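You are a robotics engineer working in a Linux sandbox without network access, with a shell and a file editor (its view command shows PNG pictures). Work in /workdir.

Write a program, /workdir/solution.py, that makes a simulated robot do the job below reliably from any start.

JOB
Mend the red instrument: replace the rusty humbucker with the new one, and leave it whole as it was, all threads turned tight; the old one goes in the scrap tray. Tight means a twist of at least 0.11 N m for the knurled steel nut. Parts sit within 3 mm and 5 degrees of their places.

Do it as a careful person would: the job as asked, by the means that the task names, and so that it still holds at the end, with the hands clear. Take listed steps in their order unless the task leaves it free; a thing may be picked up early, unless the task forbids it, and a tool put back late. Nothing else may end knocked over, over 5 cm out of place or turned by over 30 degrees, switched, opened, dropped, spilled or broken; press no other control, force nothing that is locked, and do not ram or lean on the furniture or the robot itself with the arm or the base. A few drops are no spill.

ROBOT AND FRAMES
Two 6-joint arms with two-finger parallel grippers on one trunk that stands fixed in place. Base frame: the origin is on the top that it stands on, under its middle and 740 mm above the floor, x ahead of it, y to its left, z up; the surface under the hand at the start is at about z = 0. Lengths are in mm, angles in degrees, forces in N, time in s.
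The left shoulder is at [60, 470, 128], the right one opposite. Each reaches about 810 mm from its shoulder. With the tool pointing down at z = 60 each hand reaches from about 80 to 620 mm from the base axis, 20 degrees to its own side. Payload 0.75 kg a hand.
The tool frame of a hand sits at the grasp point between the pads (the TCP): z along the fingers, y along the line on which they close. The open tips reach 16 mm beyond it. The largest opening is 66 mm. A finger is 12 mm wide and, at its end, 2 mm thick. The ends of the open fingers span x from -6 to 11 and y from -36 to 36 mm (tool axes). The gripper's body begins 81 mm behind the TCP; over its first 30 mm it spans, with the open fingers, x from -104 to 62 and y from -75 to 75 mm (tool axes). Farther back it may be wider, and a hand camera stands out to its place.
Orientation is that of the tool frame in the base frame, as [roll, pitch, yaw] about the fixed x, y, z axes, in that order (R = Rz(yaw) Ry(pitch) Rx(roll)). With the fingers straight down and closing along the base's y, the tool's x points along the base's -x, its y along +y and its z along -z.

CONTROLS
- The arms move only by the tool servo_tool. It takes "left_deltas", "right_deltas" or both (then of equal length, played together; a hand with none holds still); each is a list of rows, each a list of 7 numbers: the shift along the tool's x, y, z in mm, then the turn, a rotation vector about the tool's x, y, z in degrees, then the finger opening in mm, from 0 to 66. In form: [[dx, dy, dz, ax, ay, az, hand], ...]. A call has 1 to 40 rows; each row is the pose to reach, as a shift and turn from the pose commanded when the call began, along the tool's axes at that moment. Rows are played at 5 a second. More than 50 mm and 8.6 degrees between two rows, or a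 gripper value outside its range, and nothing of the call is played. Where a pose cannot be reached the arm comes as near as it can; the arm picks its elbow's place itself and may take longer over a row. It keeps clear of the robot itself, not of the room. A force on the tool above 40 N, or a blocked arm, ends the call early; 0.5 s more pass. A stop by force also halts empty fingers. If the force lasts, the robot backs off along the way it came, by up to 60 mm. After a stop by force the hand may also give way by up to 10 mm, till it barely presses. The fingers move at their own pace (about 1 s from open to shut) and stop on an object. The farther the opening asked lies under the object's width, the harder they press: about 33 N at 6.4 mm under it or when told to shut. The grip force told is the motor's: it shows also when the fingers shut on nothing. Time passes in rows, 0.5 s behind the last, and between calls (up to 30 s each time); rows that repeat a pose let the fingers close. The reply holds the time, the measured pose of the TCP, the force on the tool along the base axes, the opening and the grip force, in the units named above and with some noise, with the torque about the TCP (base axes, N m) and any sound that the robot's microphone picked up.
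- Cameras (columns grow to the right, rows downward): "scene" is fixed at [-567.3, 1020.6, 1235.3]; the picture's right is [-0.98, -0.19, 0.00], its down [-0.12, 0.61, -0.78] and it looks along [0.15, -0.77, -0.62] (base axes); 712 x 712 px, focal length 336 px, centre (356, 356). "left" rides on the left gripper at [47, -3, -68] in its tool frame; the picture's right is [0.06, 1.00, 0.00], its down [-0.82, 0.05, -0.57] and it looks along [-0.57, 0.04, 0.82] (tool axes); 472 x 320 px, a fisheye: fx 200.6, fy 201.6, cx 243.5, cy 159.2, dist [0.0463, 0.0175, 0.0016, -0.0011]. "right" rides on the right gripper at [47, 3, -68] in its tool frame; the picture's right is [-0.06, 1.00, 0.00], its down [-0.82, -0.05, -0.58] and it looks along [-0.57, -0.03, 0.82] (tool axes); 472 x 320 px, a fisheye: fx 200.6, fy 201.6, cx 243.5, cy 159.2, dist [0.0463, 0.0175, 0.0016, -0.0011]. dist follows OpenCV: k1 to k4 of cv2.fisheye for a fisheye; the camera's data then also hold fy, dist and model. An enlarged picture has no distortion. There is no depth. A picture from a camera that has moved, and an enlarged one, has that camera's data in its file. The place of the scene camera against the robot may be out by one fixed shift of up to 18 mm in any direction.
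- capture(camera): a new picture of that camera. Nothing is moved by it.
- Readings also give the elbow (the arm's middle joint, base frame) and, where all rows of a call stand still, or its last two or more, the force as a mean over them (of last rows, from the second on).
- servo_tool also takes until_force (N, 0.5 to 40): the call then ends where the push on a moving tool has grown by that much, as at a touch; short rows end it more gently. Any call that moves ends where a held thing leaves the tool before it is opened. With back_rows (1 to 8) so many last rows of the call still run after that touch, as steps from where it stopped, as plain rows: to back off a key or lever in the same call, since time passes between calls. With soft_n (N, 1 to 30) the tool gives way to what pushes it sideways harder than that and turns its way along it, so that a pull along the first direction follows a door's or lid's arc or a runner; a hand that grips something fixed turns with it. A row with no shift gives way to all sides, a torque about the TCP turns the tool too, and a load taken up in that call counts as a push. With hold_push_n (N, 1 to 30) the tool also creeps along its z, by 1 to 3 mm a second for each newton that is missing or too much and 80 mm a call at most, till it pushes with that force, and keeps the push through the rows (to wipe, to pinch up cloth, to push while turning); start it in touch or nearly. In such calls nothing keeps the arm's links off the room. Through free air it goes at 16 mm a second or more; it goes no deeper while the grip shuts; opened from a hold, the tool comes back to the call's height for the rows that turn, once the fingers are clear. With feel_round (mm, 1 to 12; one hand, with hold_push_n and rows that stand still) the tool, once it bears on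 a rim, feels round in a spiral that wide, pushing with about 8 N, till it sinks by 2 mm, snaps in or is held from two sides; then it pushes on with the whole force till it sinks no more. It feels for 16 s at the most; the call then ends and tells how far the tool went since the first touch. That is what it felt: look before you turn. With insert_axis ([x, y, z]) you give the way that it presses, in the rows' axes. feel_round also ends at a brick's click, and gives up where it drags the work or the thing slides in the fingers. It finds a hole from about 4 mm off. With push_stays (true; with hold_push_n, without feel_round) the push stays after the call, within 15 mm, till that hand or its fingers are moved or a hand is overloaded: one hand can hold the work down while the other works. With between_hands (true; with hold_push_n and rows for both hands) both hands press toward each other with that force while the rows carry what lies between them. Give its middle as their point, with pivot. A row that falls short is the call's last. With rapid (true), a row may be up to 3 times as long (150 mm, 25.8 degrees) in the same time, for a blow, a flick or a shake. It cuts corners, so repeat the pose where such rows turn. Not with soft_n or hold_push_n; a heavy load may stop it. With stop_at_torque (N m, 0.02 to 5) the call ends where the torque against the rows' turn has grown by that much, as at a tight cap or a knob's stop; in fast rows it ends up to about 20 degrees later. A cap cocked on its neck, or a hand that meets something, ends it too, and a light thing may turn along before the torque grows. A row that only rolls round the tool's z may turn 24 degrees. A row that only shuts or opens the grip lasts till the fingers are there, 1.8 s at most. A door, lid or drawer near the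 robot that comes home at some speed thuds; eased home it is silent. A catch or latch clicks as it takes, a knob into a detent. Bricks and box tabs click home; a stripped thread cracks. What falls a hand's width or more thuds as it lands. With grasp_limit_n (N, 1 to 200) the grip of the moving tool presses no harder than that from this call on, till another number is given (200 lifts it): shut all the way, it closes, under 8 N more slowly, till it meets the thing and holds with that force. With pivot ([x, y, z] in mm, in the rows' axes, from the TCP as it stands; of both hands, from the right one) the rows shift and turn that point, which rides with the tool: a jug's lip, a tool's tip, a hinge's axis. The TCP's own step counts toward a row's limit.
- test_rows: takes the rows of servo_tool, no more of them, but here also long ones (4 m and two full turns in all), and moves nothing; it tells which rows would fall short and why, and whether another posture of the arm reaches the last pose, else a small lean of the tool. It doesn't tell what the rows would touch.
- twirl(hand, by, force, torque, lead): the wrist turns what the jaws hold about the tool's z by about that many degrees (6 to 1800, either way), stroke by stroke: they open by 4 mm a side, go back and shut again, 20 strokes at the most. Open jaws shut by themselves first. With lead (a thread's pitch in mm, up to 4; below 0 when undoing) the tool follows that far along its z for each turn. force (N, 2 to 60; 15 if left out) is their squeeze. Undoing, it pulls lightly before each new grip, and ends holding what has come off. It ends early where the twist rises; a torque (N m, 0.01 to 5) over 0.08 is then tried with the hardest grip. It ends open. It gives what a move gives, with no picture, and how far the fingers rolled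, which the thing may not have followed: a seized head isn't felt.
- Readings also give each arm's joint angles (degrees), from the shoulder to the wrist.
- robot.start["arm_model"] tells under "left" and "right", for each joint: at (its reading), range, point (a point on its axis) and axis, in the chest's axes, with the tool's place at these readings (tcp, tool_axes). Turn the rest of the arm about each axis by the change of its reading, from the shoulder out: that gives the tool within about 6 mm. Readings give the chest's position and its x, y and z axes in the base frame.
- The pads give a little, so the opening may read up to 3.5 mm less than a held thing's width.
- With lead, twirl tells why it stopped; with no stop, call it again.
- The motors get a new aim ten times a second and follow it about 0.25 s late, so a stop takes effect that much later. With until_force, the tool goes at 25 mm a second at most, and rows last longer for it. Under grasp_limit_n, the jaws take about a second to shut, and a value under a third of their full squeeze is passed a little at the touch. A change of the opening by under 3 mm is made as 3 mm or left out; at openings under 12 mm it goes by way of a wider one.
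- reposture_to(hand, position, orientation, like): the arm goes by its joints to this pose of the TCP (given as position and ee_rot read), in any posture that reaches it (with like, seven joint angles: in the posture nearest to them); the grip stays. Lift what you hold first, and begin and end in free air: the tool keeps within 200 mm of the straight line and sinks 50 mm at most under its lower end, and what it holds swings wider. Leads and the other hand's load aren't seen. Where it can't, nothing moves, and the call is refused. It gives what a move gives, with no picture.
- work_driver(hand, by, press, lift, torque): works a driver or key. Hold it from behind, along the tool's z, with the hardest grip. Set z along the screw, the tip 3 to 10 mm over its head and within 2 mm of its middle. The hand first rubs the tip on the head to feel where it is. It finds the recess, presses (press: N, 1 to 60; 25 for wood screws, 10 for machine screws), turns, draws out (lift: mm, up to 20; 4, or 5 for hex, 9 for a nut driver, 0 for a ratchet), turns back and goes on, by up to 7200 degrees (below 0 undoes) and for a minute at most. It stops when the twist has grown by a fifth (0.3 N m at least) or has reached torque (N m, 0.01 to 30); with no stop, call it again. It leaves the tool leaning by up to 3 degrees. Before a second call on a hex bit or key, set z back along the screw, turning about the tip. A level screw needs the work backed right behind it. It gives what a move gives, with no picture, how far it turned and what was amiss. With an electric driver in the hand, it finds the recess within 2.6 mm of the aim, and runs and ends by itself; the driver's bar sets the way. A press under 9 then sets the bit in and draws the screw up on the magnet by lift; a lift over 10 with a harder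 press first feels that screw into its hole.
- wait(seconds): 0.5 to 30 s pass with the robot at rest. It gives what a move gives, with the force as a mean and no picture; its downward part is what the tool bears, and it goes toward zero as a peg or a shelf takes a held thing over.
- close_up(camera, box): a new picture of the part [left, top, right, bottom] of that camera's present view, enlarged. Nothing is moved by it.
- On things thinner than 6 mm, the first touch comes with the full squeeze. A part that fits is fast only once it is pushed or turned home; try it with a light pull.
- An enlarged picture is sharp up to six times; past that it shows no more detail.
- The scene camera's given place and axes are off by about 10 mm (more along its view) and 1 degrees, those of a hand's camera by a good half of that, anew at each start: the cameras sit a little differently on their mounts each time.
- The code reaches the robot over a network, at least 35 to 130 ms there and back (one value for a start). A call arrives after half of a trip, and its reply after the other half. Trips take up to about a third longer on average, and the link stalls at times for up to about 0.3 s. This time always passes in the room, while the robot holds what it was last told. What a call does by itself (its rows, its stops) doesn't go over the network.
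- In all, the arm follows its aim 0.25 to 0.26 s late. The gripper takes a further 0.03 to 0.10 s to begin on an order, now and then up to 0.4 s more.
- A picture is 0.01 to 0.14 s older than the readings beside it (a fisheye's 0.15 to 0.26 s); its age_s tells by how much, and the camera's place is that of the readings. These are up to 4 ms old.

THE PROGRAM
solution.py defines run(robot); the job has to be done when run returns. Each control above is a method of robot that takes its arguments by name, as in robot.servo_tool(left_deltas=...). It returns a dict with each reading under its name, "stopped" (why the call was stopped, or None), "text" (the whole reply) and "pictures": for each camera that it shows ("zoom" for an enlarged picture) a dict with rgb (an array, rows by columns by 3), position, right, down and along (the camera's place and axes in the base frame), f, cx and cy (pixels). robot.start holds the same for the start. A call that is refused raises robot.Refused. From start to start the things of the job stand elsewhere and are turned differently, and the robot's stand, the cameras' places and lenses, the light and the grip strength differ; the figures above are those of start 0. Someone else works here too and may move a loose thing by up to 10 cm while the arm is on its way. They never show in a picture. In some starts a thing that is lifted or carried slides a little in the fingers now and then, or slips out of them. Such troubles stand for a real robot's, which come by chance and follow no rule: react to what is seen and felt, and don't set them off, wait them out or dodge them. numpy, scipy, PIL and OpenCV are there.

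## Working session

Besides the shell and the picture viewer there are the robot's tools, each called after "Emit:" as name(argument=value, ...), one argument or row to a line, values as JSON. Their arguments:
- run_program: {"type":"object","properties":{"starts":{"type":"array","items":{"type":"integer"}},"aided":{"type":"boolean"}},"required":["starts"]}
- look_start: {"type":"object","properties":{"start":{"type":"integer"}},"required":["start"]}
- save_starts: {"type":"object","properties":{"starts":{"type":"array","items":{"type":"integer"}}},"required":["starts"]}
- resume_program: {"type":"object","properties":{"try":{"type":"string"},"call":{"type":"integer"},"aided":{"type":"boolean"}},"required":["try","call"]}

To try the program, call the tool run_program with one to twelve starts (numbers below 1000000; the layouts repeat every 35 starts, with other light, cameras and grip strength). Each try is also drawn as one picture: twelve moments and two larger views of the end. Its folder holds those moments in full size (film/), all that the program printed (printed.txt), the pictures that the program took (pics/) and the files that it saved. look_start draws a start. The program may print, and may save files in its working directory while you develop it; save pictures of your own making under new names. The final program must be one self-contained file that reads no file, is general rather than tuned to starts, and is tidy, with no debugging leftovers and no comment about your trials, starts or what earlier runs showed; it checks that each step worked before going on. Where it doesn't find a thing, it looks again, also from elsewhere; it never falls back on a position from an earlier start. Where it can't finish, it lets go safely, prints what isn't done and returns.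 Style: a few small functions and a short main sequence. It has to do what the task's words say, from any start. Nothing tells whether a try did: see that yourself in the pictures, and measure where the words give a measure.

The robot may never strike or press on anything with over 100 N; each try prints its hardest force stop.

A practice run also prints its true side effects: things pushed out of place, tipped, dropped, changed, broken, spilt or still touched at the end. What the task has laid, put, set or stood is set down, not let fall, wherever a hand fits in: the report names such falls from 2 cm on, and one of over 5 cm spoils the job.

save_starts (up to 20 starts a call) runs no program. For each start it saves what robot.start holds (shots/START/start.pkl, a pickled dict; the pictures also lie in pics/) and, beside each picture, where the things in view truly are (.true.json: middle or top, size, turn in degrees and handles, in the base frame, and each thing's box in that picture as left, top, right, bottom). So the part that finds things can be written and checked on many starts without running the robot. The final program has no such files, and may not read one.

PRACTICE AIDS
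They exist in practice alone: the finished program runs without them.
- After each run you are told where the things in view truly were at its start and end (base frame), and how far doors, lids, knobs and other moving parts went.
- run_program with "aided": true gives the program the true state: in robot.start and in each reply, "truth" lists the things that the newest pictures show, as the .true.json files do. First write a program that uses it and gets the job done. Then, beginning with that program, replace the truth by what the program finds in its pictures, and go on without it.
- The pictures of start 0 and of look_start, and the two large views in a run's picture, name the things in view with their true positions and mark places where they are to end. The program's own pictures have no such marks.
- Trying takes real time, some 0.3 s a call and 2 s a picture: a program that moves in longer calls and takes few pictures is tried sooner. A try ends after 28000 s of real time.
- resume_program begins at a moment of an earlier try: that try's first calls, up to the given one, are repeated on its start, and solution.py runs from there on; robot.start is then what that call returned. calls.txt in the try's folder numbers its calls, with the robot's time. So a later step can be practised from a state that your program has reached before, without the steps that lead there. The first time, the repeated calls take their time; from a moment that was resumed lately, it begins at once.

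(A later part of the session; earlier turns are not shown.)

```bash
cd /workdir && cat dev/d_find.py; cat q35.py q36.py q37.py q18.py
```

```text
# ---------------------------------------------------------------- finding things on the bench

CELL = 2.0                          # of the map of the bench within the arms' reach
GRID = np.stack(np.meshgrid(np.arange(0, 680, CELL), np.arange(-600, 600, CELL), indexing="ij"), -1)


def cells(points):
    return np.round((np.asarray(points)[..., :2] - GRID[0, 0]) / CELL).astype(np.int32)[..., ::-1]


def at(chart, points):
    """What a map holds at these points."""
    return chart[tuple(np.clip(cells(points)[..., ::-1], 0, np.array(chart.shape) - 1).T)]


def covered(outlines):
    """The map's cells that lie inside of these outlines."""
    mask = np.zeros(GRID.shape[:2], np.uint8)
    for outline in outlines:
        cv2.fillPoly(mask, [cells(outline)], 1)
    return mask > 0


def widened(mask, by):
    return cv2.dilate(mask.astype(np.uint8), np.ones((2 * by + 1,) * 2)) > 0


def shadow(points, eye):
    """The map's cells that a convex thing hides from the eye."""
    flat = eye + (points - eye) * eye[2] / (eye[2] - points[:, 2:])
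    return covered([cv2.convexHull(flat[:, :2].astype(np.float32))[:, 0]])


def clearings(bare, radius, cost, most):
    """Places that are bare for this radius round them, the cheapest first."""
    free = (cv2.distanceTransform(bare.astype(np.uint8), cv2.DIST_L2, 5) * CELL > radius) & (cost < most)
    places = []
    while free.any():
        places.append(GRID[free][cost[free].argmin()])
        free &= norm(GRID - places[-1], axis=-1) > 20
    return places


def relief(height):
    return np.dstack([GRID, np.broadcast_to(height, GRID.shape[:2])])


def top_view(views, height):
    """The pictures as one map, with what they show taken to lie at this height; black where unseen."""
    X = relief(height)
    rgb = np.zeros(X.shape, np.float32)
    for view in views:
        rgb = np.where(rgb.any(-1, keepdims=True), rgb, view.colours(X))
    return rgb


def likely_places(rgb, part, allowed, count):
    """Where, and how turned, the part's footprint stands out most from its surroundings."""
    seen = rgb.any(-1).astype(np.float32)
    half = int(norm(part.footprint, axis=1).max() / CELL) + 8
    likeness = part.likeness(rgb).astype(np.float32) * seen
    yaws = [0] if part.round else np.arange(0, 360 / len(part.turns), 10)
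    scores = []
    for yaw in yaws:
        inside = np.zeros((2 * half + 1,) * 2, np.float32)
        outline = apply(spin(z=yaw), at_height(part.footprint, 0))[:, 1::-1] / CELL + half
        cv2.fillPoly(inside, [np.round(16 * outline).astype(np.int32)], 1, shift=4)
        ring = cv2.dilate(inside, np.ones((11, 11))) - cv2.dilate(inside, np.ones((3, 3)))
        (a, shown), (b, around) = [[cv2.filter2D(m, -1, k / k.sum(), borderType=cv2.BORDER_CONSTANT)
                                    for m in (likeness, seen)] for k in (inside, ring)]
        scores.append((a / (shown + 0.01) - b / (around + 0.01)) * ramp(shown, 0.4, 0.9) * (around > 0.3))
    best, score = np.argmax(scores, 0), np.max(scores, 0) * allowed
    for _ in range(count):
        cell = np.unravel_index(score.argmax(), score.shape)
        if score[cell] < 0.05:
            return
        yield shift(*GRID[cell]) @ spin(z=yaws[best[cell]])
        score[norm(GRID - GRID[cell], axis=-1) < 0.7 * half * CELL] = 0


def lookouts(hand, near):
    """Poses from which the hand's camera sees the bench round a point, then farther off."""
    side = 1 if hand.side == "left" else -1
    for dx, dy, lean in ((0, 0, 15), (0, 20, -32), (70, -40, 25), (0, -130, 0), (0, 130, -10),
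                         (0, -130, -32), (90, 130, 25)):
        x, y = np.clip(near[0], 250, 310) + dx, side * np.clip(side * near[1] + dy, 80, 420)
        lookout = down((x, y, 200)) @ spin(y=-lean)
        if hand.solve(hand.reading_for(lookout), margin=12) is not None:
            yield lookout


def clearance(points, obstacles):
    """How far the points stay from upright obstacles, each given by the outline of its top."""
    room = np.inf
    for outline in obstacles:
        polygon = outline[:, :2].astype(np.float32)
        for x, y, _ in points[points[:, 2] < outline[0, 2] + 1]:
            room = min(room, -cv2.pointPolygonTest(polygon, (x, y), True))
    return room


def postures(part, M, floor):
    """The ways that a part may have come to rest near M: upright, aslant, on its side, upside down."""
    tilts = [way for tilt, count in part.tilts if part.pose is not None for way in circle(0, tilt, count)[0]]
    place = np.r_[apply(M, part.middle)[:2], floor]
    ways = [part.laid(spin(z=heading(M)) @ spin(*tilt), place) for tilt in [(0, 0, 0), *tilts]]
    return ways + around(ways[0], 14)


def lean_of(M):
    """The turn that would point the tool straight down."""
    return swing(M[:3, 2], (0, 0, -1))


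def headroom(M, gap):
    """How far the tool could sink from pose M before its fingers or its body come too near to the bench."""
    shape = hand_shape(gap)
    return (apply(M, shape)[:, 2] - np.interp(TIP - shape[:, 2], (0, 80), (1.5, 9))).min()


def grasps(part, floor):
    """Ways to take a part as it lies: (awkwardness, its pose as turned, the tool's pose)."""
    pinch = np.array([0, 0, TIP - 3])
    slides = np.unique(np.linspace(-part.slide, part.slide, 5))
    rolls = (0, 11, -11, 22, -22) if part.slide else (0,)
    for (rank, grasp), turn, slide, pitch, roll in product(enumerate([part.grasp, *part.other_grasps]), part.turns,
                                                           slides, range(-180, 180, 15), rolls):
        lying = part.pose @ spin(z=turn)
        goal = lying @ shift(x=slide) @ grasp @ nudge(np.r_[0, 0, 0, roll, 0, 0], pinch)
        goal = goal @ nudge(np.r_[0, 0, 0, 0, pitch, 0], pinch)
        lean = norm(lean_of(goal))
        if lean < 52 and (lift := max(0, floor - headroom(goal, part.width + 12))) < 7:
            unusual = rank + (abs(slide) + abs(pitch + 7)) / 12 + abs(roll) / 4
            yield unusual + lean / 40 + abs(wrap(heading(goal))) / 200, lying, shift(z=lift) @ goal


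def righted(part, grasp):
    """The postures in which this grasp can set a part down so that it does not tip back, the most upright first;
    each with the tool's pose for taking it on from there."""
    lean, ways = lean_of(grasp), []
    for tilt in (0, 20, 35, 90, 105, 180) if part.round else (0, 20, 35, 47, 122):
        if (-40 if tilt in (90, 180) else -15) < norm(lean) - tilt < (58 if part.round else 62):
            posture = part.laid(spin(*unit(lean) * tilt), np.zeros(3))
            stalled = tilt > max(50, norm(lean) - 20)                   # then the next grasp has to lean
            onward = nudge(np.r_[0, 0, 0, unit(lean) * 35 * stalled], part.middle) @ part.grasp
            ways.append((headroom(posture @ grasp, part.span(grasp) + 11), posture, onward))
    need = min(-1, max(way[0] for way in ways))
    return [way[1:] for way in ways if way[0] >= need]
"""nut search evaluation, several model variants"""
exec(open('/workdir/rp.py').read().split("if __name__")[0])
from multiprocessing import Pool
def things(l):
    T=l['truth'] or [];return T['things'] if isinstance(T,dict) else T
J=[]
for run in '051_start101 051_start102 051_start103 051_start104 051_start105 051_start106 051_start107 064_start133 086_start213 053_start107 057_start139 083_start188'.split():
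    L=pickle.load(open(f'/workdir/runs/{run}/log.pkl','rb'));G=None;K=[]
    for i,l in enumerate(L):
        for f in l['fits']:
            if f['name'] in('closed_model','open_model') and l['tag']!='find':G=f['M0']
        if len(l['fits'])>9 and l['fits'][0]['name']=='nut_model' and l['fits'][0]['sigma'][0]==8:
            T=[t for t in things(l) if t['name']=='knurled steel nut']
            if run=='086_start213':T=[dict(centre=c,tilt=t) for c,t in (([243,158,8],90),([270,15,56],0),([266,-33,56],0))]
            if not T: continue
            f=l['fits'][0]
            b=max(l['fits'],key=lambda f:f['ev'])
            d=min(norm(t['centre'][:2]-f['pivot'][:2]) for t in T)
            K.append(dict(run=run,i=i,G=G,pic=l['pic'],f={k:f[k] for k in('camera','hidden','M0')},T=T,d=d,ev=b['ev'],side=any(t['tilt']>45 and norm(t['centre'][:2]-f['pivot'][:2])<25 for t in T)))
    keep=[k for k in K if k['side']][:8]+sorted([k for k in K if not k['side'] and k['d']>30],key=lambda k:-k['ev'])[:(14 if run=='086_start213' else 4)]+[k for k in K if not k['side'] and k['d']<15][:3]
    print(run,len(K),len(keep),sum(k['side'] for k in K));J+=keep
pickle.dump(J,open('q35.pkl','wb'));print(len(J))
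exec(open('/workdir/rp.py').read().split("if __name__")[0])
from multiprocessing import Pool
J=pickle.load(open('q35.pkl','rb'))
exec(sys.argv[1])
P=replace(NUT,model=nut_model)
def job(k):
    f=k['f'];v=View(dict(k['pic'],rgb=cv2.imdecode(k['pic']['rgb'],1)),f['camera']);v.hidden=np.unpackbits(f['hidden'])[:v.hidden.size].reshape(v.hidden.shape)
    part=replace(P,pose=np.eye(4));floor=covered([apply(k['G'],BODY)])*BODY_TOP;R=[];T=k['T'];M=f['M0']
    for rep in range(2):
      if rep:
        b=max(R,key=lambda r:r['ev']);M=b['M']
        if b['ev']<1.9:break
      for n,W in enumerate(postures(part,M,at(floor,apply(M,part.middle))),100*rep):
        dist=norm(M[:3,3]-v.camera[:3,3]);m=part.fit(v,W,(8,8,8,10,10,10),12+24*v.lens['f']/dist)
        mid=apply(m.pose,part.middle);tl=np.degrees(np.arccos(abs(m.pose[2,2]).clip(-1,1)))
        t=min(T,key=lambda t:norm(t['centre'][:2]-mid[:2]))
        R.append(dict(run=k['run'],i=k['i'],k=n,ev=m.evidence-.5*ramp(slant(m.pose),6,14),share=m.share,n=m.count,mid=mid,tilt=tl,M=m.pose,d=norm(t['centre'][:2]-mid[:2]),ttilt=min(t['tilt'],180-t['tilt']),tz=t['centre'][2],gap=apply(m.pose,part.hull)[:,2].min()-at(floor,mid),scale=v.lens['f']/dist))
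    return R
R=Pool(2).map(job,J);pickle.dump(R,open('/workdir/q17_nut.pkl','wb'))
"""share of normal nut fits, old model against new"""
exec(open('/workdir/rp.py').read().split("if __name__")[0])
from multiprocessing import Pool
import glob,os
old=nut_model
exec(sys.argv[1])
def share(v,model,M):
    J,place,weight=measure([v],model,M,M[:3,3],2)
    if not len(J): return 0
    close=abs(place)<np.maximum(1.2,.2*norm(J[:,:3],axis=1,keepdims=True))
    return (close&(weight>.2)).any(1).mean()
def job(run):
    L=pickle.load(open(f'{run}/log.pkl','rb'));R=[]
    for i,l in enumerate(L):
        if len(l['fits'])==1 and l['fits'][0]['name']=='nut_model' and l['fits'][0]['share']>.5:
            f=l['fits'][0];v=View(dict(l['pic'],rgb=cv2.imdecode(l['pic']['rgb'],1)),f['camera']);v.hidden=np.unpackbits(f['hidden'])[:v.hidden.size].reshape(v.hidden.shape)
            R.append((os.path.basename(run),i,l['tag'],share(v,old,f['M']),share(v,nut_model,f['M'])))
    return R
runs=[r for p in('066','067','072','083','086') for r in sorted(glob.glob(f'runs/{p}_start*')) if os.path.exists(r+'/log.pkl') and os.path.getsize(r+'/log.pkl')<4e8]
R=sum(Pool(2).map(job,runs,1),[])
a=np.array([r[3:] for r in R]);print(len(runs),len(R),'old',np.percentile(a[:,0],[0,1,5,50]),'new',np.percentile(a[:,1],[0,1,5,50]))
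for r in sorted(R,key=lambda r:r[4]-r[3])[:8]+sorted(R,key=lambda r:r[4])[:8]:print(r[:3],round(r[3],2),round(r[4],2))
import pickle,sys,numpy as np
np.set_printoptions(precision=1,suppress=True,linewidth=200)
R=pickle.load(open(f'/workdir/q17_{sys.argv[1]}.pkl','rb'));N=int(sys.argv[2])
ok=lambda r:r['d']<15 and abs(r['tilt']-r['ttilt'])<14
sh=lambda r:f"{r['run'][-7:]} {r['i']} k{r['k']} ev {r['ev']:.1f} sh {r['share']:.2f} n{r['n']} tilt {r['tilt']:.0f} gap {r['gap']:.0f} d {r['d']:.0f} sc {r['scale']:.1f}"
A=[];B=[]
for P in R:
    good=max([r for r in P if ok(r)],key=lambda r:r['ev'],default=None);bad=max([r for r in P if not ok(r)],key=lambda r:r['ev'],default=None)
    if good and good['ev']>.8:A.append((good,bad))
    else:B.append(bad)
print('true',len(A),np.percentile([g['ev'] for g,b in A],[0,10,25,50,90]),'margin',np.percentile([g['ev']-b['ev'] for g,b in A if b],[0,10,25,50]),'false',len(B),np.percentile([b['ev'] for b in B],[50,90,100]))
for g,b in sorted(A,key=lambda a:a[0]['ev']-(a[1]['ev'] if a[1] else 0))[:N]:print(' T',sh(g),'|',b and sh(b)[8:])
for b in sorted(B,key=lambda b:-b['ev'])[:N]:print(' F',sh(b),b['mid'],b['ttilt'])
```

```bash
cd /workdir && sed -n 1,340p dev/e_job.py
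```

```text
# ---------------------------------------------------------------- handling parts

TIGHT = 0.115                       # N m
NUT_GRIP = PLATE_TOP + 4.1          # the fingertips' height for turning a nut, well clear of the plate
FRICTION_TORQUE = 0.025             # what the turning wrist reads without a load
TURNS = (0, 50, -50, 100, -100, 150, -150)          # the headings in which a part may be set down


class Bench:
    """The two hands, the instrument's pose G, and the loose parts."""

    def __init__(self, robot):
        self.left, self.right = self.hands = [Hand(robot, side) for side in ("left", "right")]
        self.left.team = self.right.team = self.hands
        self.G, self.model = None, closed_model
        self.plate, self.rusty, self.new, self.tray = map(replace, (COVER, RUSTY, NEW, TRAY))
        self.clutter = covered([])                  # where unknown things stand on the mat
        self.barred = covered([])                   # where setting a part down has failed
        self.nuts, self.knobs = [replace(NUT) for _ in POSTS], [replace(KNOB) for _ in POSTS[:2]]

    def fix(self, hand, views=None):
        return hand.fix(self.model, self.G, views)

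    def hand_for(self, part):
        """The left hand, or the right one where the part lies too far for it; the other is kept away."""
        far = norm(part.pose[:2, 3] - self.left.pivots[1, :2]) > 560
        hand, other = self.hands[::-1] if far else self.hands
        rest(other)
        return hand

    def lying(self, but=None):
        """The parts that are known to lie somewhere."""
        parts = [self.plate, self.rusty, self.new, self.tray, *self.nuts, *self.knobs]
        return [part for part in parts if part.pose is not None and part not in (but, self.left.part, self.right.part)]

    def obstacles(self, but=None):
        return [*[part.outline() for part in self.lying(but) if part is not self.tray],
                *[apply(self.tray.pose, top) for top in TRAY_WALLS],
                *[apply(self.G, top) for top in (BODY, *SHAFTS, *FITTINGS)]]

    def floor(self):
        """A map of the height at which things come to rest."""
        return covered([apply(self.G, BODY)]) * BODY_TOP

    def search(self, hand, part):
        """Find a part from above, beginning where it was seen last."""
        hunt = Hunt(self, part)
        if part is self.plate:                      # a loose plate may hide the cavity and the posts
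            self.model = body_model
        hand.rise()
        here = [hand.pose] if hunt.last and norm(hand.pose[:2, 3] - hunt.near) < 90 else []
        for lookout in [*here, *lookouts(hand, hunt.near)]:
            hand.travel(lookout, None if hand.part else 66)
            views = hand.look_around()
            self.fix(hand, views)
            hunt.scan(hand, views)
            if hunt.score > SURE:
                break
        if hunt.found is None:
            raise Failed(f"the {part.name} is nowhere to be seen")
        part.leads = (*part.leads, hunt.found)
        reverse = part in self.nuts and hunt.found[:3, 2] @ part.pose[:3, 2] < 0    # a nut's two faces look alike
        part.pose = part.turned_over(hunt.found) if reverse else hunt.found

    def suits(self, hand, part, goal):
        """Whether the hand has room at this pose over the mat, and reaches a little beyond it."""
        points, need = apply(goal, hand_shape(30)), 4 + norm(lean_of(goal)) / 5    # a leaning hand is less exact
        crowded = at(self.clutter, points[points[:, 2] < 65]).any() or clearance(points, self.obstacles(part)) < need
        return not crowded and hand.can_reach(shift(z=-15) @ goal)

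    def bare_mat(self, hand, part, near):
        """Where the mat is seen to be bare, or to bear only this part; what else stands on it is noted as clutter."""
        views = hand.look_around()
        self.fix(hand, views)
        rgb, taken = top_view(views, 0), covered([*self.obstacles(part), self.tray.outline()])
        seen, hue = ~widened(~rgb.any(-1), 1), cv2.blur(rgb / (rgb.sum(-1, keepdims=True) + 1), (3, 3))
        bare = norm(hue - np.median(hue[seen & ~taken & near], axis=0), axis=-1) < 0.05
        if part is not hand.part:
            bare |= widened(shadow(apply(part.pose, part.hull), views[0].camera[:3, 3]), 4)
        self.clutter = np.where(seen, ~bare & ~taken, self.clutter)
        return seen & bare & ~taken

    def free_spot(self, hand, part, grasp):
        """A pose on the bare mat where a part that is held so can be set down, and then taken again."""
        wish = apply(self.G, (-120, 190, 0) if hand is self.left else (-140, -330, 0))[:2]
        detour = norm(GRID - wish, axis=-1) + 1.5 * np.maximum(180 - GRID[..., 0], 0)     # cramped near the trunk
        bare = covered([])
        for k, lookout in enumerate(lookouts(hand, wish)):
            hand.travel(lookout)
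            bare |= self.bare_mat(hand, part, detour < 150)
            places = clearings(bare, max(part.width + 16, 38), np.where(self.barred, np.inf, detour), 230)
            for (posture, onward), place, turn in product(righted(part, grasp)[:k + 1], places, TURNS):
                spot = shift(*place) @ spin(z=heading(self.G) + turn)
                if self.suits(hand, part, spot @ posture @ grasp) and self.suits(hand, part, spot @ onward):
                    return spot @ posture
        raise Failed("there is no free spot on the mat")

    def choose_grasp(self, hand, part):
        """The plainest grasp of a loose part that is in reach and has room for the fingers, with its opening."""
        def awkwardness(way):
            points = apply(way[2], hand_shape(part.width + 12))
            return way[0] + 4 * (part.round and at(self.clutter, points[abs(points[:, 2] - 45) < 20]).any())

        hull, obstacles = apply(part.pose, part.hull), self.obstacles(part)
        ways = sorted(grasps(part, max(hull[:, 2].min(), at(self.floor(), hull.mean(0)))), key=awkwardness)
        for need in (4.0, 1.0, -2.0):
            for _, lying, goal in ways:
                for opening in part.span(inv(lying) @ goal) + np.array([12, 9]):
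                    if clearance(apply(goal, hand_shape(opening)), obstacles) > need and hand.can_reach(goal):
                        part.pose = lying
                        return inv(lying) @ goal, opening
        return None

    def first_to_take(self, hand, part):
        """The part or, where it is hemmed in, a small one on the mat beside it; with the grasp and the opening."""
        beside = [other for other in self.lying(part) if other.round and other.pose[2, 3] < BODY_TOP / 2
                  and norm(offset(part.pose, other.pose)[:3]) < 40]
        for thing in [part, *beside]:
            if way := self.choose_grasp(hand, thing):
                return thing, *way
        raise Lost(f"the {part.name} lies out of the {hand.side} hand's reach")

    def approach(self, hand, part, grasp, opening):
        """Bring the open fingers round a part, looking again on the way."""
        depth = TIP - apply(inv(grasp), part.hull)[:, 2].min()
        for back, doubt in ((60, 9), (min(depth, 14) + 8, 3)):
            hand.travel(part.pose @ grasp @ shift(z=-back), opening)
            if part.pose[2, 3] + part.top > BODY_TOP:
                self.fix(hand)
            seen = hand.see(part, part.pose, doubt)
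            if seen is None:
                raise Lost(f"the {part.name} is not where it was")
            part.pose = seen
        hand.reach(part.pose @ grasp, (1.0, 1.5))

    def take(self, hand, part, grasp, opening):
        self.approach(hand, part, grasp, opening)
        excess = hand.grip(0) - part.span(grasp)
        held = inv(hand.pose) @ part.pose
        across = held[:3, abs(held[1, :3]).argmax()]
        skew, middle = swing(across * np.sign(across[1]), (0, 1, 0)), apply(held, part.middle)
        if not -2.5 < excess < 2.5 + norm(skew) / 8:
            raise Lost(f"the fingers missed the {part.name}")
        if excess < 1 and part is not self.plate:   # the fingers have centred it and lie flat on its flanks
            held = nudge(np.r_[0, -middle[1], 0, skew], middle) @ held
        hand.part, hand.held, part.leads = part, held, ()
        hand.move(shift(z=30) @ hand.pose, pace=3)
        if part is not self.plate:
            hand.see_held()
        if part in self.knobs:
            notice_bore(hand)
        if part is self.new and hand.holds_askew():
            notice_ears(hand)

    def unscrew(self, hand, nut):
        """Turn a nut off its post, stroke by stroke, and lift it clear."""
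        for height in (100, 72):
            hand.travel(nut.seat @ shift(z=height - 54) @ nut.grasp, 28)
            if not self.fix(hand):
                raise Failed("the instrument is not where it was")
        hand.reach(nut.seat @ shift(z=2) @ nut.grasp, (1, 1.5))
        home = hand.joints[5]
        for stroke in range(12):
            hand.part = None
            regrip(hand, nut.seat[:2, 3], -165)
            hand.roll(165, rise=0.9)
            hand.part, hand.held = nut, inv(nut.grasp)
            if stroke > 5 and hand.feel(shift(z=9) @ hand.pose, 12):
                hand.feel(shift(z=22) @ hand.pose, 12)
                hand.roll(home)
                return hand.see_held()
        hand.part = None
        raise Failed("the nut does not come off its thread")

    def pick_up(self, hand, part):
        """Take a part by its plain grasp; where it lies badly for that, first move it to a free spot."""
        if part is self.plate:
            return self.take(hand, part, part.grasp, part.width + 14)
        if part in self.nuts and part.pose[2, 2] > 0 and norm(offset(part.seat, part.pose)[:3] * (1, 1, 0.3)) < 3.5:
            return self.unscrew(hand, part)
        for _ in range(6):
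            thing, grasp, opening = self.first_to_take(hand, part)
            plain = norm(offset(grasp, part.grasp) * (1, 1, 0.4, 1, 1, 1)) < 1.5
            if thing is part and (plain or part is self.rusty):
                return self.take(hand, part, grasp, opening)
            spot = self.free_spot(hand, thing, grasp)
            self.take(hand, thing, grasp, opening)
            self.set_down(hand, spot)
        raise Lost(f"the {part.name} cannot be taken squarely")

    def release(self, hand):
        """Open the fingers and draw them back."""
        if hand.part:
            hand.part.pose = hand.pose @ hand.held
        hand.part = None
        if hand.opening < 10:
            hand.grip(min(hand.gap + 11, 66))
            back = -40 * hand.pose[:3, 2]
            if abs(hand.pose[2, 1]) > 0.77:         # the upper finger tips over what was set down on its edge
                back[2] = 2
            if raised(hand.pose)[2, 3] > hand.pose[2, 3] + 15:
                with suppress(Blocked):
                    hand.move(shift(*back) @ hand.pose, pace=10)

    def set_down(self, hand, spot):
        part, goal = hand.part, spot @ inv(hand.held)
        hand.travel(shift(z=30) @ goal)
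        if hand.feel(shift(z=-20) @ goal, 6) or offset(goal, hand.pose)[2] > 15:
            self.barred |= norm(GRID - spot[:2, 3], axis=-1) < 40
            raise Blocked(f"the {part.name} cannot be set down there")
        self.release(hand)
        seen = hand.see(part, part.settled(part.pose), 4 + slant(part.pose) / 6)
        if seen is None or slant(seen) > 15:
            raise Lost(f"the {part.name} does not lie as it was set down")
        part.pose = seen

    def handle(self, hand, part, deliver, delivered=lambda: False):
        """Take a part and deliver it; whenever it gets away, find it and begin again."""
        for attempt in range(6):
            try:
                if hand.part is part:
                    hand.rise()
                    if part not in (self.plate, self.rusty) and hand.holds_askew():
                        self.set_down(hand, self.free_spot(hand, part, inv(hand.held)))
                elif attempt:
                    self.release(hand)
                    self.search(hand, part)
                    if delivered():
                        return
                    if part.round and self.hand_for(part) is not hand:
                        break
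                if hand.part is not part:
                    self.pick_up(hand, part)
                return deliver()
            except (Lost, Blocked) as trouble:
                print("Trying again:", trouble)
        raise Lost(f"the {hand.side} hand does not get hold of the {part.name}")

    def check_seated(self, hand, part):
        for doubt in (2, 4):
            seen = hand.see(part, part.seat, doubt)
            miss = np.inf if seen is None else abs(offset(part.seat, seen)[:3]) / (3, 3, part.slack)
            if np.max(miss) < 1:
                part.pose = seen
                return
            hand.move(shift(z=25) @ hand.pose)
            self.fix(hand)
        raise Lost(f"the {part.name} does not sit in its place")

    def lay_out(self, G):
        """Note where the instrument stands, with each of its parts in place."""
        self.G = G
        seats = [np.eye(4), PICKUP_SEAT, *[shift(*post, PLATE_TOP) for post in POSTS],
                 *[shift(*post, KNOB_SEAT) for post in POSTS[:2]]]
        for part, seat in zip([self.plate, self.rusty, *self.nuts, *self.knobs], seats):
            part.pose = part.seat = G @ seat
        self.new.seat = self.rusty.seat


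class Hunt:
    """The search for one part: where it is likely to lie, and the best match so far."""

    def __init__(self, bench, part):
        self.part, self.last = part, [] if part.pose is None else [part.pose]
        self.near = apply(part.pose, part.middle)[:2] if self.last else np.array([260, -260])
        self.others = [other for other in bench.lying(part) if other not in (bench.plate, bench.tray)]
        self.floor, self.fitted = bench.floor(), covered([apply(bench.G, top) for top in FITTINGS])
        self.chance = 1 / (1 + (norm(GRID - self.near, axis=-1) / 120) ** 2) if self.last else self.floor == 0
        self.score, self.found = 0.6 * SURE, None

    def merit(self, match):
        part, M = self.part, match.pose
        if any(other.model is part.model and part.distance(other.pose, M) < 12 for other in self.others):
            return 0
        middle, aslant = apply(M, part.middle), ramp(slant(M), 6, 14)
        misled = sum(part.distance(lead, M) < 9 and lead[:3, 2] @ M[:3, 2] > 0.8 for lead in part.leads)
        return match.evidence * at(self.chance, middle) ** 0.15 - 0.5 * (misled + aslant) - at(self.fitted, middle)

    def scan(self, hand, views):
        """Take a close look at each of the likely places in these views."""
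        part, height = self.part, self.floor + 0.7 * np.ptp(self.part.hull[:, 2])
        taken = self.fitted | covered([other.outline() for other in self.others])
        allowed = self.chance * ~taken * View(hand.lens, hand.pose @ hand.eye).shows(relief(height))
        for M in self.last + [*likely_places(top_view(views, height), part, allowed, 10)]:
            for _ in range(2):                      # once more from a promising match, which may be a mirror image
                ways = postures(part, M, at(self.floor, apply(M, part.middle)))
                match = max(hand.match(part, ways, 8, 10 if self.last else 3), key=self.merit)
                if self.merit(match) <= self.score:
                    break
                self.score, self.found = self.merit(match), match.pose
                M = match.pose
            if self.score > 1.2 * SURE:
                return


@dataclass
class Insertion:
    """Lowering the held part onto its seat."""
    bench: Bench
    hand: Hand
    seat: np.ndarray
    entry: int                      # so far above the seat it is still free
    watcher: Hand = None            # the other hand, where that has to do the looking
    point: tuple = (0, 0, 0)        # the point of the part that is aimed

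    def observe(self):
        if not self.watcher:
            self.bench.fix(self.hand)
        self.hand.see_held(self.watcher)

    def goal(self, height):
        return shift(z=height) @ self.seat @ inv(self.hand.held)

    def miss(self):
        return offset(self.seat @ shift(*self.point), self.hand.pose @ self.hand.held @ shift(*self.point))

    def seated(self):
        return norm(self.miss()[:2]) < 3 and self.miss()[2] < self.hand.part.slack

    def lower(self):
        """Aim, and go down step by step until the part is in or catches on a rim."""
        hand = self.hand
        for height, within in ((self.entry + 4, (1.5, 2.5)), (self.entry, (0.7, 1.5))):
            hand.reach(self.goal(height), within, apply(hand.held, self.point))
            self.observe()
        for height in range(self.entry - 7, 2, -7):
            hand.home_in(self.goal(height), (0.9, 2), apply(hand.held, self.point))
            hand.see_held(self.watcher)
            if self.miss()[2] > height + 3.5 or norm(self.miss()[3:5]) > 4:
                return
        hand.feel(self.goal(-1), 8)

    def press_home(self, feel_round):
        """Press the part lightly onto its seat; True if it is then seen to be there."""
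        upright = (self.hand.aim[:3, :3].T @ (0, 0, -1)).tolist()
        if feel_round and not self.seated():
            self.hand.press(5, feel_round=3, insert_axis=upright)
        if not self.seated():
```

```bash
cd /workdir && sed -n 340,670p dev/e_job.py
```

```text
        if not self.seated():
            return False
        self.hand.press(5, insert_axis=upright)
        self.hand.see_held(self.watcher)
        return self.seated()

    def run(self):
        hand = self.hand
        hand.travel(self.goal(self.entry + 22))
        self.observe()
        for attempt in range(4):
            if not self.watcher and hand.holds_askew():
                raise Blocked(f"the {hand.part.name} has turned in the fingers")
            self.lower()
            if self.press_home(feel_round=attempt > 0):
                return
            hand.move(shift(z=self.entry + 6 - self.miss()[2]) @ hand.pose, pace=4)
            hand.see_held(self.watcher)
        raise Blocked(f"the {hand.part.name} does not go into its place")


def rest(hand):
    goal = down((300, 260 if hand.side == "left" else -280, 220))
    if norm(offset(hand.pose, goal)) > 30:
        hand.travel(goal)


def regrip(hand, axis, angle, ahead=0.0):
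    """Turn the open fingers back to this wrist angle and shut them on the nut, so far ahead of the TCP."""
    for _ in range(3):
        for step, amount, slack in ((hand.grip, 28, 3.0), (hand.roll, angle, 1.3)):
            before = hand.joints
            step(amount)
            hand.sag[1:3] -= 0.5 * (hand.joints - before)[1:3]  # how the free arm creeps tells its sag
            goal = down((*axis, NUT_GRIP + TIP), heading(hand.pose)) @ shift(x=-ahead)
            miss = offset(hand.pose, goal)
            if norm(miss[:2]) > slack or not -slack < miss[2] < 1.5:
                hand.reach(goal, (1, 1.3))
        found = abs(hand.grip(0) - NUT.width) < 2.5
        if found and abs(offset(hand.pose, goal)[2]) < 1.7:
            return
    if not found:
        raise Lost("the nut is not on its post")


def notice_bore(hand):
    """Tell the ends of a held knob apart: the rim of its bore is sharp, the reflections in its dome are blurred."""
    knob, M = hand.part, hand.pose @ hand.part.turned_over(hand.held)
    if unit(apply(inv(hand.held), hand.eye[:3, 3]) - knob.middle)[2] < 0.45:
        return
    view = hand.look(apply(M, knob.hull), 20, knob)
    M = knob.fit(view, M, (3,) * 6, 25).pose
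    rings = view.colours(np.array([apply(M, circle(0, radius)[0]) for radius in np.arange(2.2, 4.8, 0.1)])).mean(-1)
    steps = abs(rings[2:] - rings[:-2])
    if np.median(steps.max(0) / (np.median(steps, 0) + 2)) > 3:
        hand.held = inv(hand.pose) @ M
        raise Blocked("the knob is upside down")


def notice_ears(hand):
    """Tell the faces of a humbucker that was taken on its side apart by its ears, now that they are seen close."""
    M = hand.pose @ hand.held
    supposed, reverse = hand.match(hand.part, [M, hand.part.turned_over(M)], 3, 5)
    if reverse.share > supposed.share + 0.1:
        hand.held = inv(hand.pose) @ reverse.pose
        raise Blocked("the humbucker faces the other way")


def tighten(hand, resists):
    """One stroke onward, in small steps once the nut resists; returns the twist that it took."""
    twists, taken = [0.0], 0.0
    crept = slipped = 0                                         # how far the pads have rolled off the nut, and round it
    with suppress(Blocked):
        while hand.joints[5] > -153 and -3 < crept < 1 and slipped < 80 and taken < 1.6 * TIGHT:
            before, step = hand.pose, 4 if resists or max(twists[-4:]) > 0.06 else 12
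            hand.roll(hand.joints[5] - step, rise=-step / 360)
            twists.append(hand.readings["wrist_torque"][2] - FRICTION_TORQUE)
            taken = max(taken, np.mean(twists[-2:]))
            crept += (inv(before) @ hand.pose)[0, 3] * (step == 4)
            slipped += step * (taken > TIGHT)
    return taken


def screw_down(hand, axis):
    """Turn a nut down its thread; returns the twist that it took in two strokes running."""
    for _ in range(5):
        regrip(hand, axis, 165)
        hand.roll(-165, rise=-0.9)
    twists = [0.0]
    while len(twists) < 9 and min(twists[-2:]) < 1.3 * TIGHT:
        regrip(hand, axis, 165, ahead=1.3)
        twists.append(tighten(hand, twists[-1] > TIGHT))
    return min(twists[-2:])


# ---------------------------------------------------------------- the steps of the job

def calibrate_cameras(bench):
    for hand in bench.hands:
        rest(hand)
        for lean in (0, 20, -15):
            hand.move(hand.pose @ spin(y=-lean))
            if hand.calibrate():
                break
        else:
            raise Failed(f"the {hand.side} camera does not show the fingers")


def survey(hand, M):
    """The instrument's pose with its heading taken from a move along it, since the wrist may read degrees out."""
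    ends = []
    for place in ((-90, 170, 170), (-90, 40, 150)):
        hand.travel(M @ down(place))
        if not hand.fix(closed_model, M):
            return None
        ends.append((hand.read[:3, 3], hand.pose[:3, 3]))
    (read, seen), (read_to, seen_to) = ends
    turn = np.degrees(np.angle(complex(*(read_to - read)[:2]) / complex(*(seen_to - seen)[:2])))
    correction = nudge(np.r_[(read_to - seen_to)[:2], 0, 0, 0, turn], seen_to)
    hand.error = offset(hand.read, correction @ hand.pose)
    return correction @ M


def find_instrument(bench):
    hand = bench.left
    for lookout in lookouts(hand, (360, 60)):
        hand.travel(lookout)
        views = hand.look_around()
        places = likely_places(top_view(views, PLATE_TOP), COVER, 1, 2)
        M = next((M for M in places if hand.fix(closed_model, M, views)), None)
        if M is not None and (G := survey(hand, M)) is not None:
            return bench.lay_out(G)
    raise Failed("the red instrument is nowhere to be seen")


def find_supplies(bench):
    rest(bench.left)
    bench.search(bench.right, bench.tray)
    bench.search(bench.right, bench.new)


def take_off(bench, part):
    """Take a knob or a nut off its post and set it on the mat."""
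    hand = bench.hand_for(part)
    spot = bench.free_spot(hand, part, part.grasp)

    def onto_mat():
        gone = at(bench.barred, spot[:3, 3]) or any(part.distance(spot, other.pose) < 35 for other in bench.lying())
        bench.set_down(hand, bench.free_spot(hand, part, part.grasp) if gone else spot)
    bench.handle(hand, part, onto_mat)


def pull_knob(bench, k):
    take_off(bench, bench.knobs[k])


def undo_nut(bench, k):
    take_off(bench, bench.nuts[k])


def lift_plate(bench):
    hand = bench.left

    def hold_aside():
        bench.model = open_model
        hand.travel(bench.G @ shift(-40, 210, 64) @ inv(hand.held))
    rest(bench.right)
    bench.handle(hand, bench.plate, hold_aside)


def scrap_rusty(bench):
    hand, tray = bench.right, bench.tray

    def spot_in_tray():
        tray.pose[2, 3] = 0                         # one picture tells its depth poorly, but it stands on the mat
        turn = min(tray.turns, key=lambda turn: abs(wrap(heading(tray.pose) + turn + 90)))
        return tray.pose @ spin(z=turn) @ hand.part.laid(down((0, 0, 0)) @ hand.held, np.array([0, -12, 4]))

    def into_tray():
        for _ in range(4):
            hand.travel(raised(spot_in_tray() @ inv(hand.held)))
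            expected, seen = tray.pose, hand.see(tray, tray.pose, 9)
            if seen is None:
                bench.search(hand, tray)
                continue
            tray.pose = seen
            if tray.distance(expected, seen) < 20:
                return bench.set_down(hand, spot_in_tray())
        raise Failed("the scrap tray does not stay put")

    def lies_in_tray():
        seen = hand.see(tray, tray.pose, 9)
        if seen is None or slant(bench.rusty.pose) > 10:
            return False
        hull = apply(bench.rusty.pose, bench.rusty.hull)
        return hull[:, 2].min() < 20 and abs(apply(inv(seen), hull.mean(0))[:2]).max() < 55
    bench.handle(hand, bench.rusty, into_tray, lies_in_tray)


def fit_new(bench):
    hand = bench.right

    def into_cavity():
        Insertion(bench, hand, bench.new.seat, 17).run()
        bench.release(hand)
        bench.fix(hand)
        bench.check_seated(hand, bench.new)
    bench.handle(hand, bench.new, into_cavity)


def refit_plate(bench):
    hand, watcher = bench.left, bench.right
    for place in ((-126, -117, 170), (-110, -140, 190), (-140, -100, 160)):
        watcher.travel(bench.G @ down(place, 60), 66)
        watcher.anchor()
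        if bench.fix(watcher):
            break
    else:
        raise Failed("the instrument is not where it was")
    bench.model = body_model

    def onto_posts():
        Insertion(bench, hand, bench.G, 29, watcher, (*POSTS[1], PLATE_TOP)).run()
        bench.release(hand)
        bench.check_seated(watcher, bench.plate)
    bench.handle(hand, bench.plate, onto_posts)
    bench.model = closed_model


def do_up_nut(bench, k):
    hand, nut = bench.hand_for(bench.nuts[k]), bench.nuts[k]

    def onto_thread():
        Insertion(bench, hand, shift(z=5) @ nut.seat, 20 if k < 2 else 8).run()
        *axis, height = (hand.pose @ hand.held)[:3, 3]
        home, hand.part, nut.pose = hand.joints[5], None, nut.seat
        twist = screw_down(hand, axis) if height > PLATE_TOP + 2.3 else 0
        hand.anchor()
        if twist < TIGHT:
            hand.part, hand.held = nut, inv(nut.grasp)
            if hand.feel(shift(z=30) @ hand.pose, 12):
                hand.held = nut.turned_over(hand.held)
                raise Blocked("the nut does not take the thread, so it is upside down")
            bench.release(hand)
            raise Lost(f"the nut took a twist of only {twist:.2f} N m")
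        bench.release(hand)
        hand.roll(home)
        bench.fix(hand)
        bench.check_seated(hand, nut)
    bench.handle(hand, nut, onto_thread)


def push_knob_on(bench, k):
    hand, knob = bench.hand_for(bench.knobs[k]), bench.knobs[k]
    knob.seat = shift(*bench.nuts[k].pose[:2, 3], KNOB_SEAT) @ spin(z=heading(bench.G))

    def onto_shaft():
        Insertion(bench, hand, shift(z=0.5) @ knob.seat, 15).run()
        bench.release(hand)
        bench.fix(hand)
        bench.check_seated(hand, knob)
        top = shift(*knob.pose[:2, 3], KNOB_SEAT + knob.top) @ down((2.5, 0, TIP), heading(bench.G))
        for force in (23, 28, 30):
            hand.move(shift(z=12) @ top, 6)
            hand.reach(shift(z=4) @ top, (1, 2))
            hand.feel(shift(z=-3) @ top, 6)
            snapped = "heard" in hand.press(force, 2)["text"]
            hand.move(shift(z=25) @ top, pace=10)
            if snapped:
                hand.grip(30)
                bench.fix(hand)
                return bench.check_seated(hand, knob)
        raise Failed("the knob does not snap home")
    bench.handle(hand, knob, onto_shaft)


def clear_hands(bench):
    for hand in bench.hands:
        rest(hand)


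STEPS = [("calibrate the hands' cameras", calibrate_cameras),
         ("find the instrument", find_instrument),
         ("find the scrap tray and the new humbucker", find_supplies),
         *[(f"pull knob {k + 1} off", pull_knob, k) for k in range(2)],
         *[(f"undo nut {k + 1}", undo_nut, k) for k in range(3)],
         ("lift the scratch plate", lift_plate),
         ("lay the rusty humbucker in the scrap tray", scrap_rusty),
         ("set the new humbucker in", fit_new),
         ("put the scratch plate back", refit_plate),
         *[(f"do nut {k + 1} up tight", do_up_nut, k) for k in range(3)],
         *[(f"push knob {k + 1} on", push_knob_on, k) for k in range(2)],
         ("clear the hands", clear_hands)]


def carry_out(bench, step, *arguments):
    """Do a step; begin it again if a hand meets something or loses its load on the way."""
    for _ in range(2):
        try:
            return step(bench, *arguments)
        except (Lost, Blocked) as trouble:
            print("Beginning the step again:", trouble)
    step(bench, *arguments)


def let_go(bench, hand):
    """Lower what the hand holds until it rests, open the fingers and draw back."""
    with suppress(Failed, hand.robot.Refused):
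        if hand.part:
            height = apply(hand.pose @ hand.held, hand.part.hull)[:, 2].min()
            hand.feel(shift(z=-height - 10) @ hand.pose, 8)
    with suppress(Failed, hand.robot.Refused):
        bench.release(hand)
        hand.rise()


def run(robot):
    bench = Bench(robot)
    for k, (_, *step) in enumerate(STEPS):
        try:
            carry_out(bench, *step)
        except Exception as trouble:                # whatever it is, the hands must not stay on the work
            for hand in bench.hands:
                let_go(bench, hand)
            print(f"Stopped: {trouble}. Not done:", "; ".join(name for name, *_ in STEPS[k:]))
            return
    print("The humbucker is replaced and the instrument is whole again.")
```

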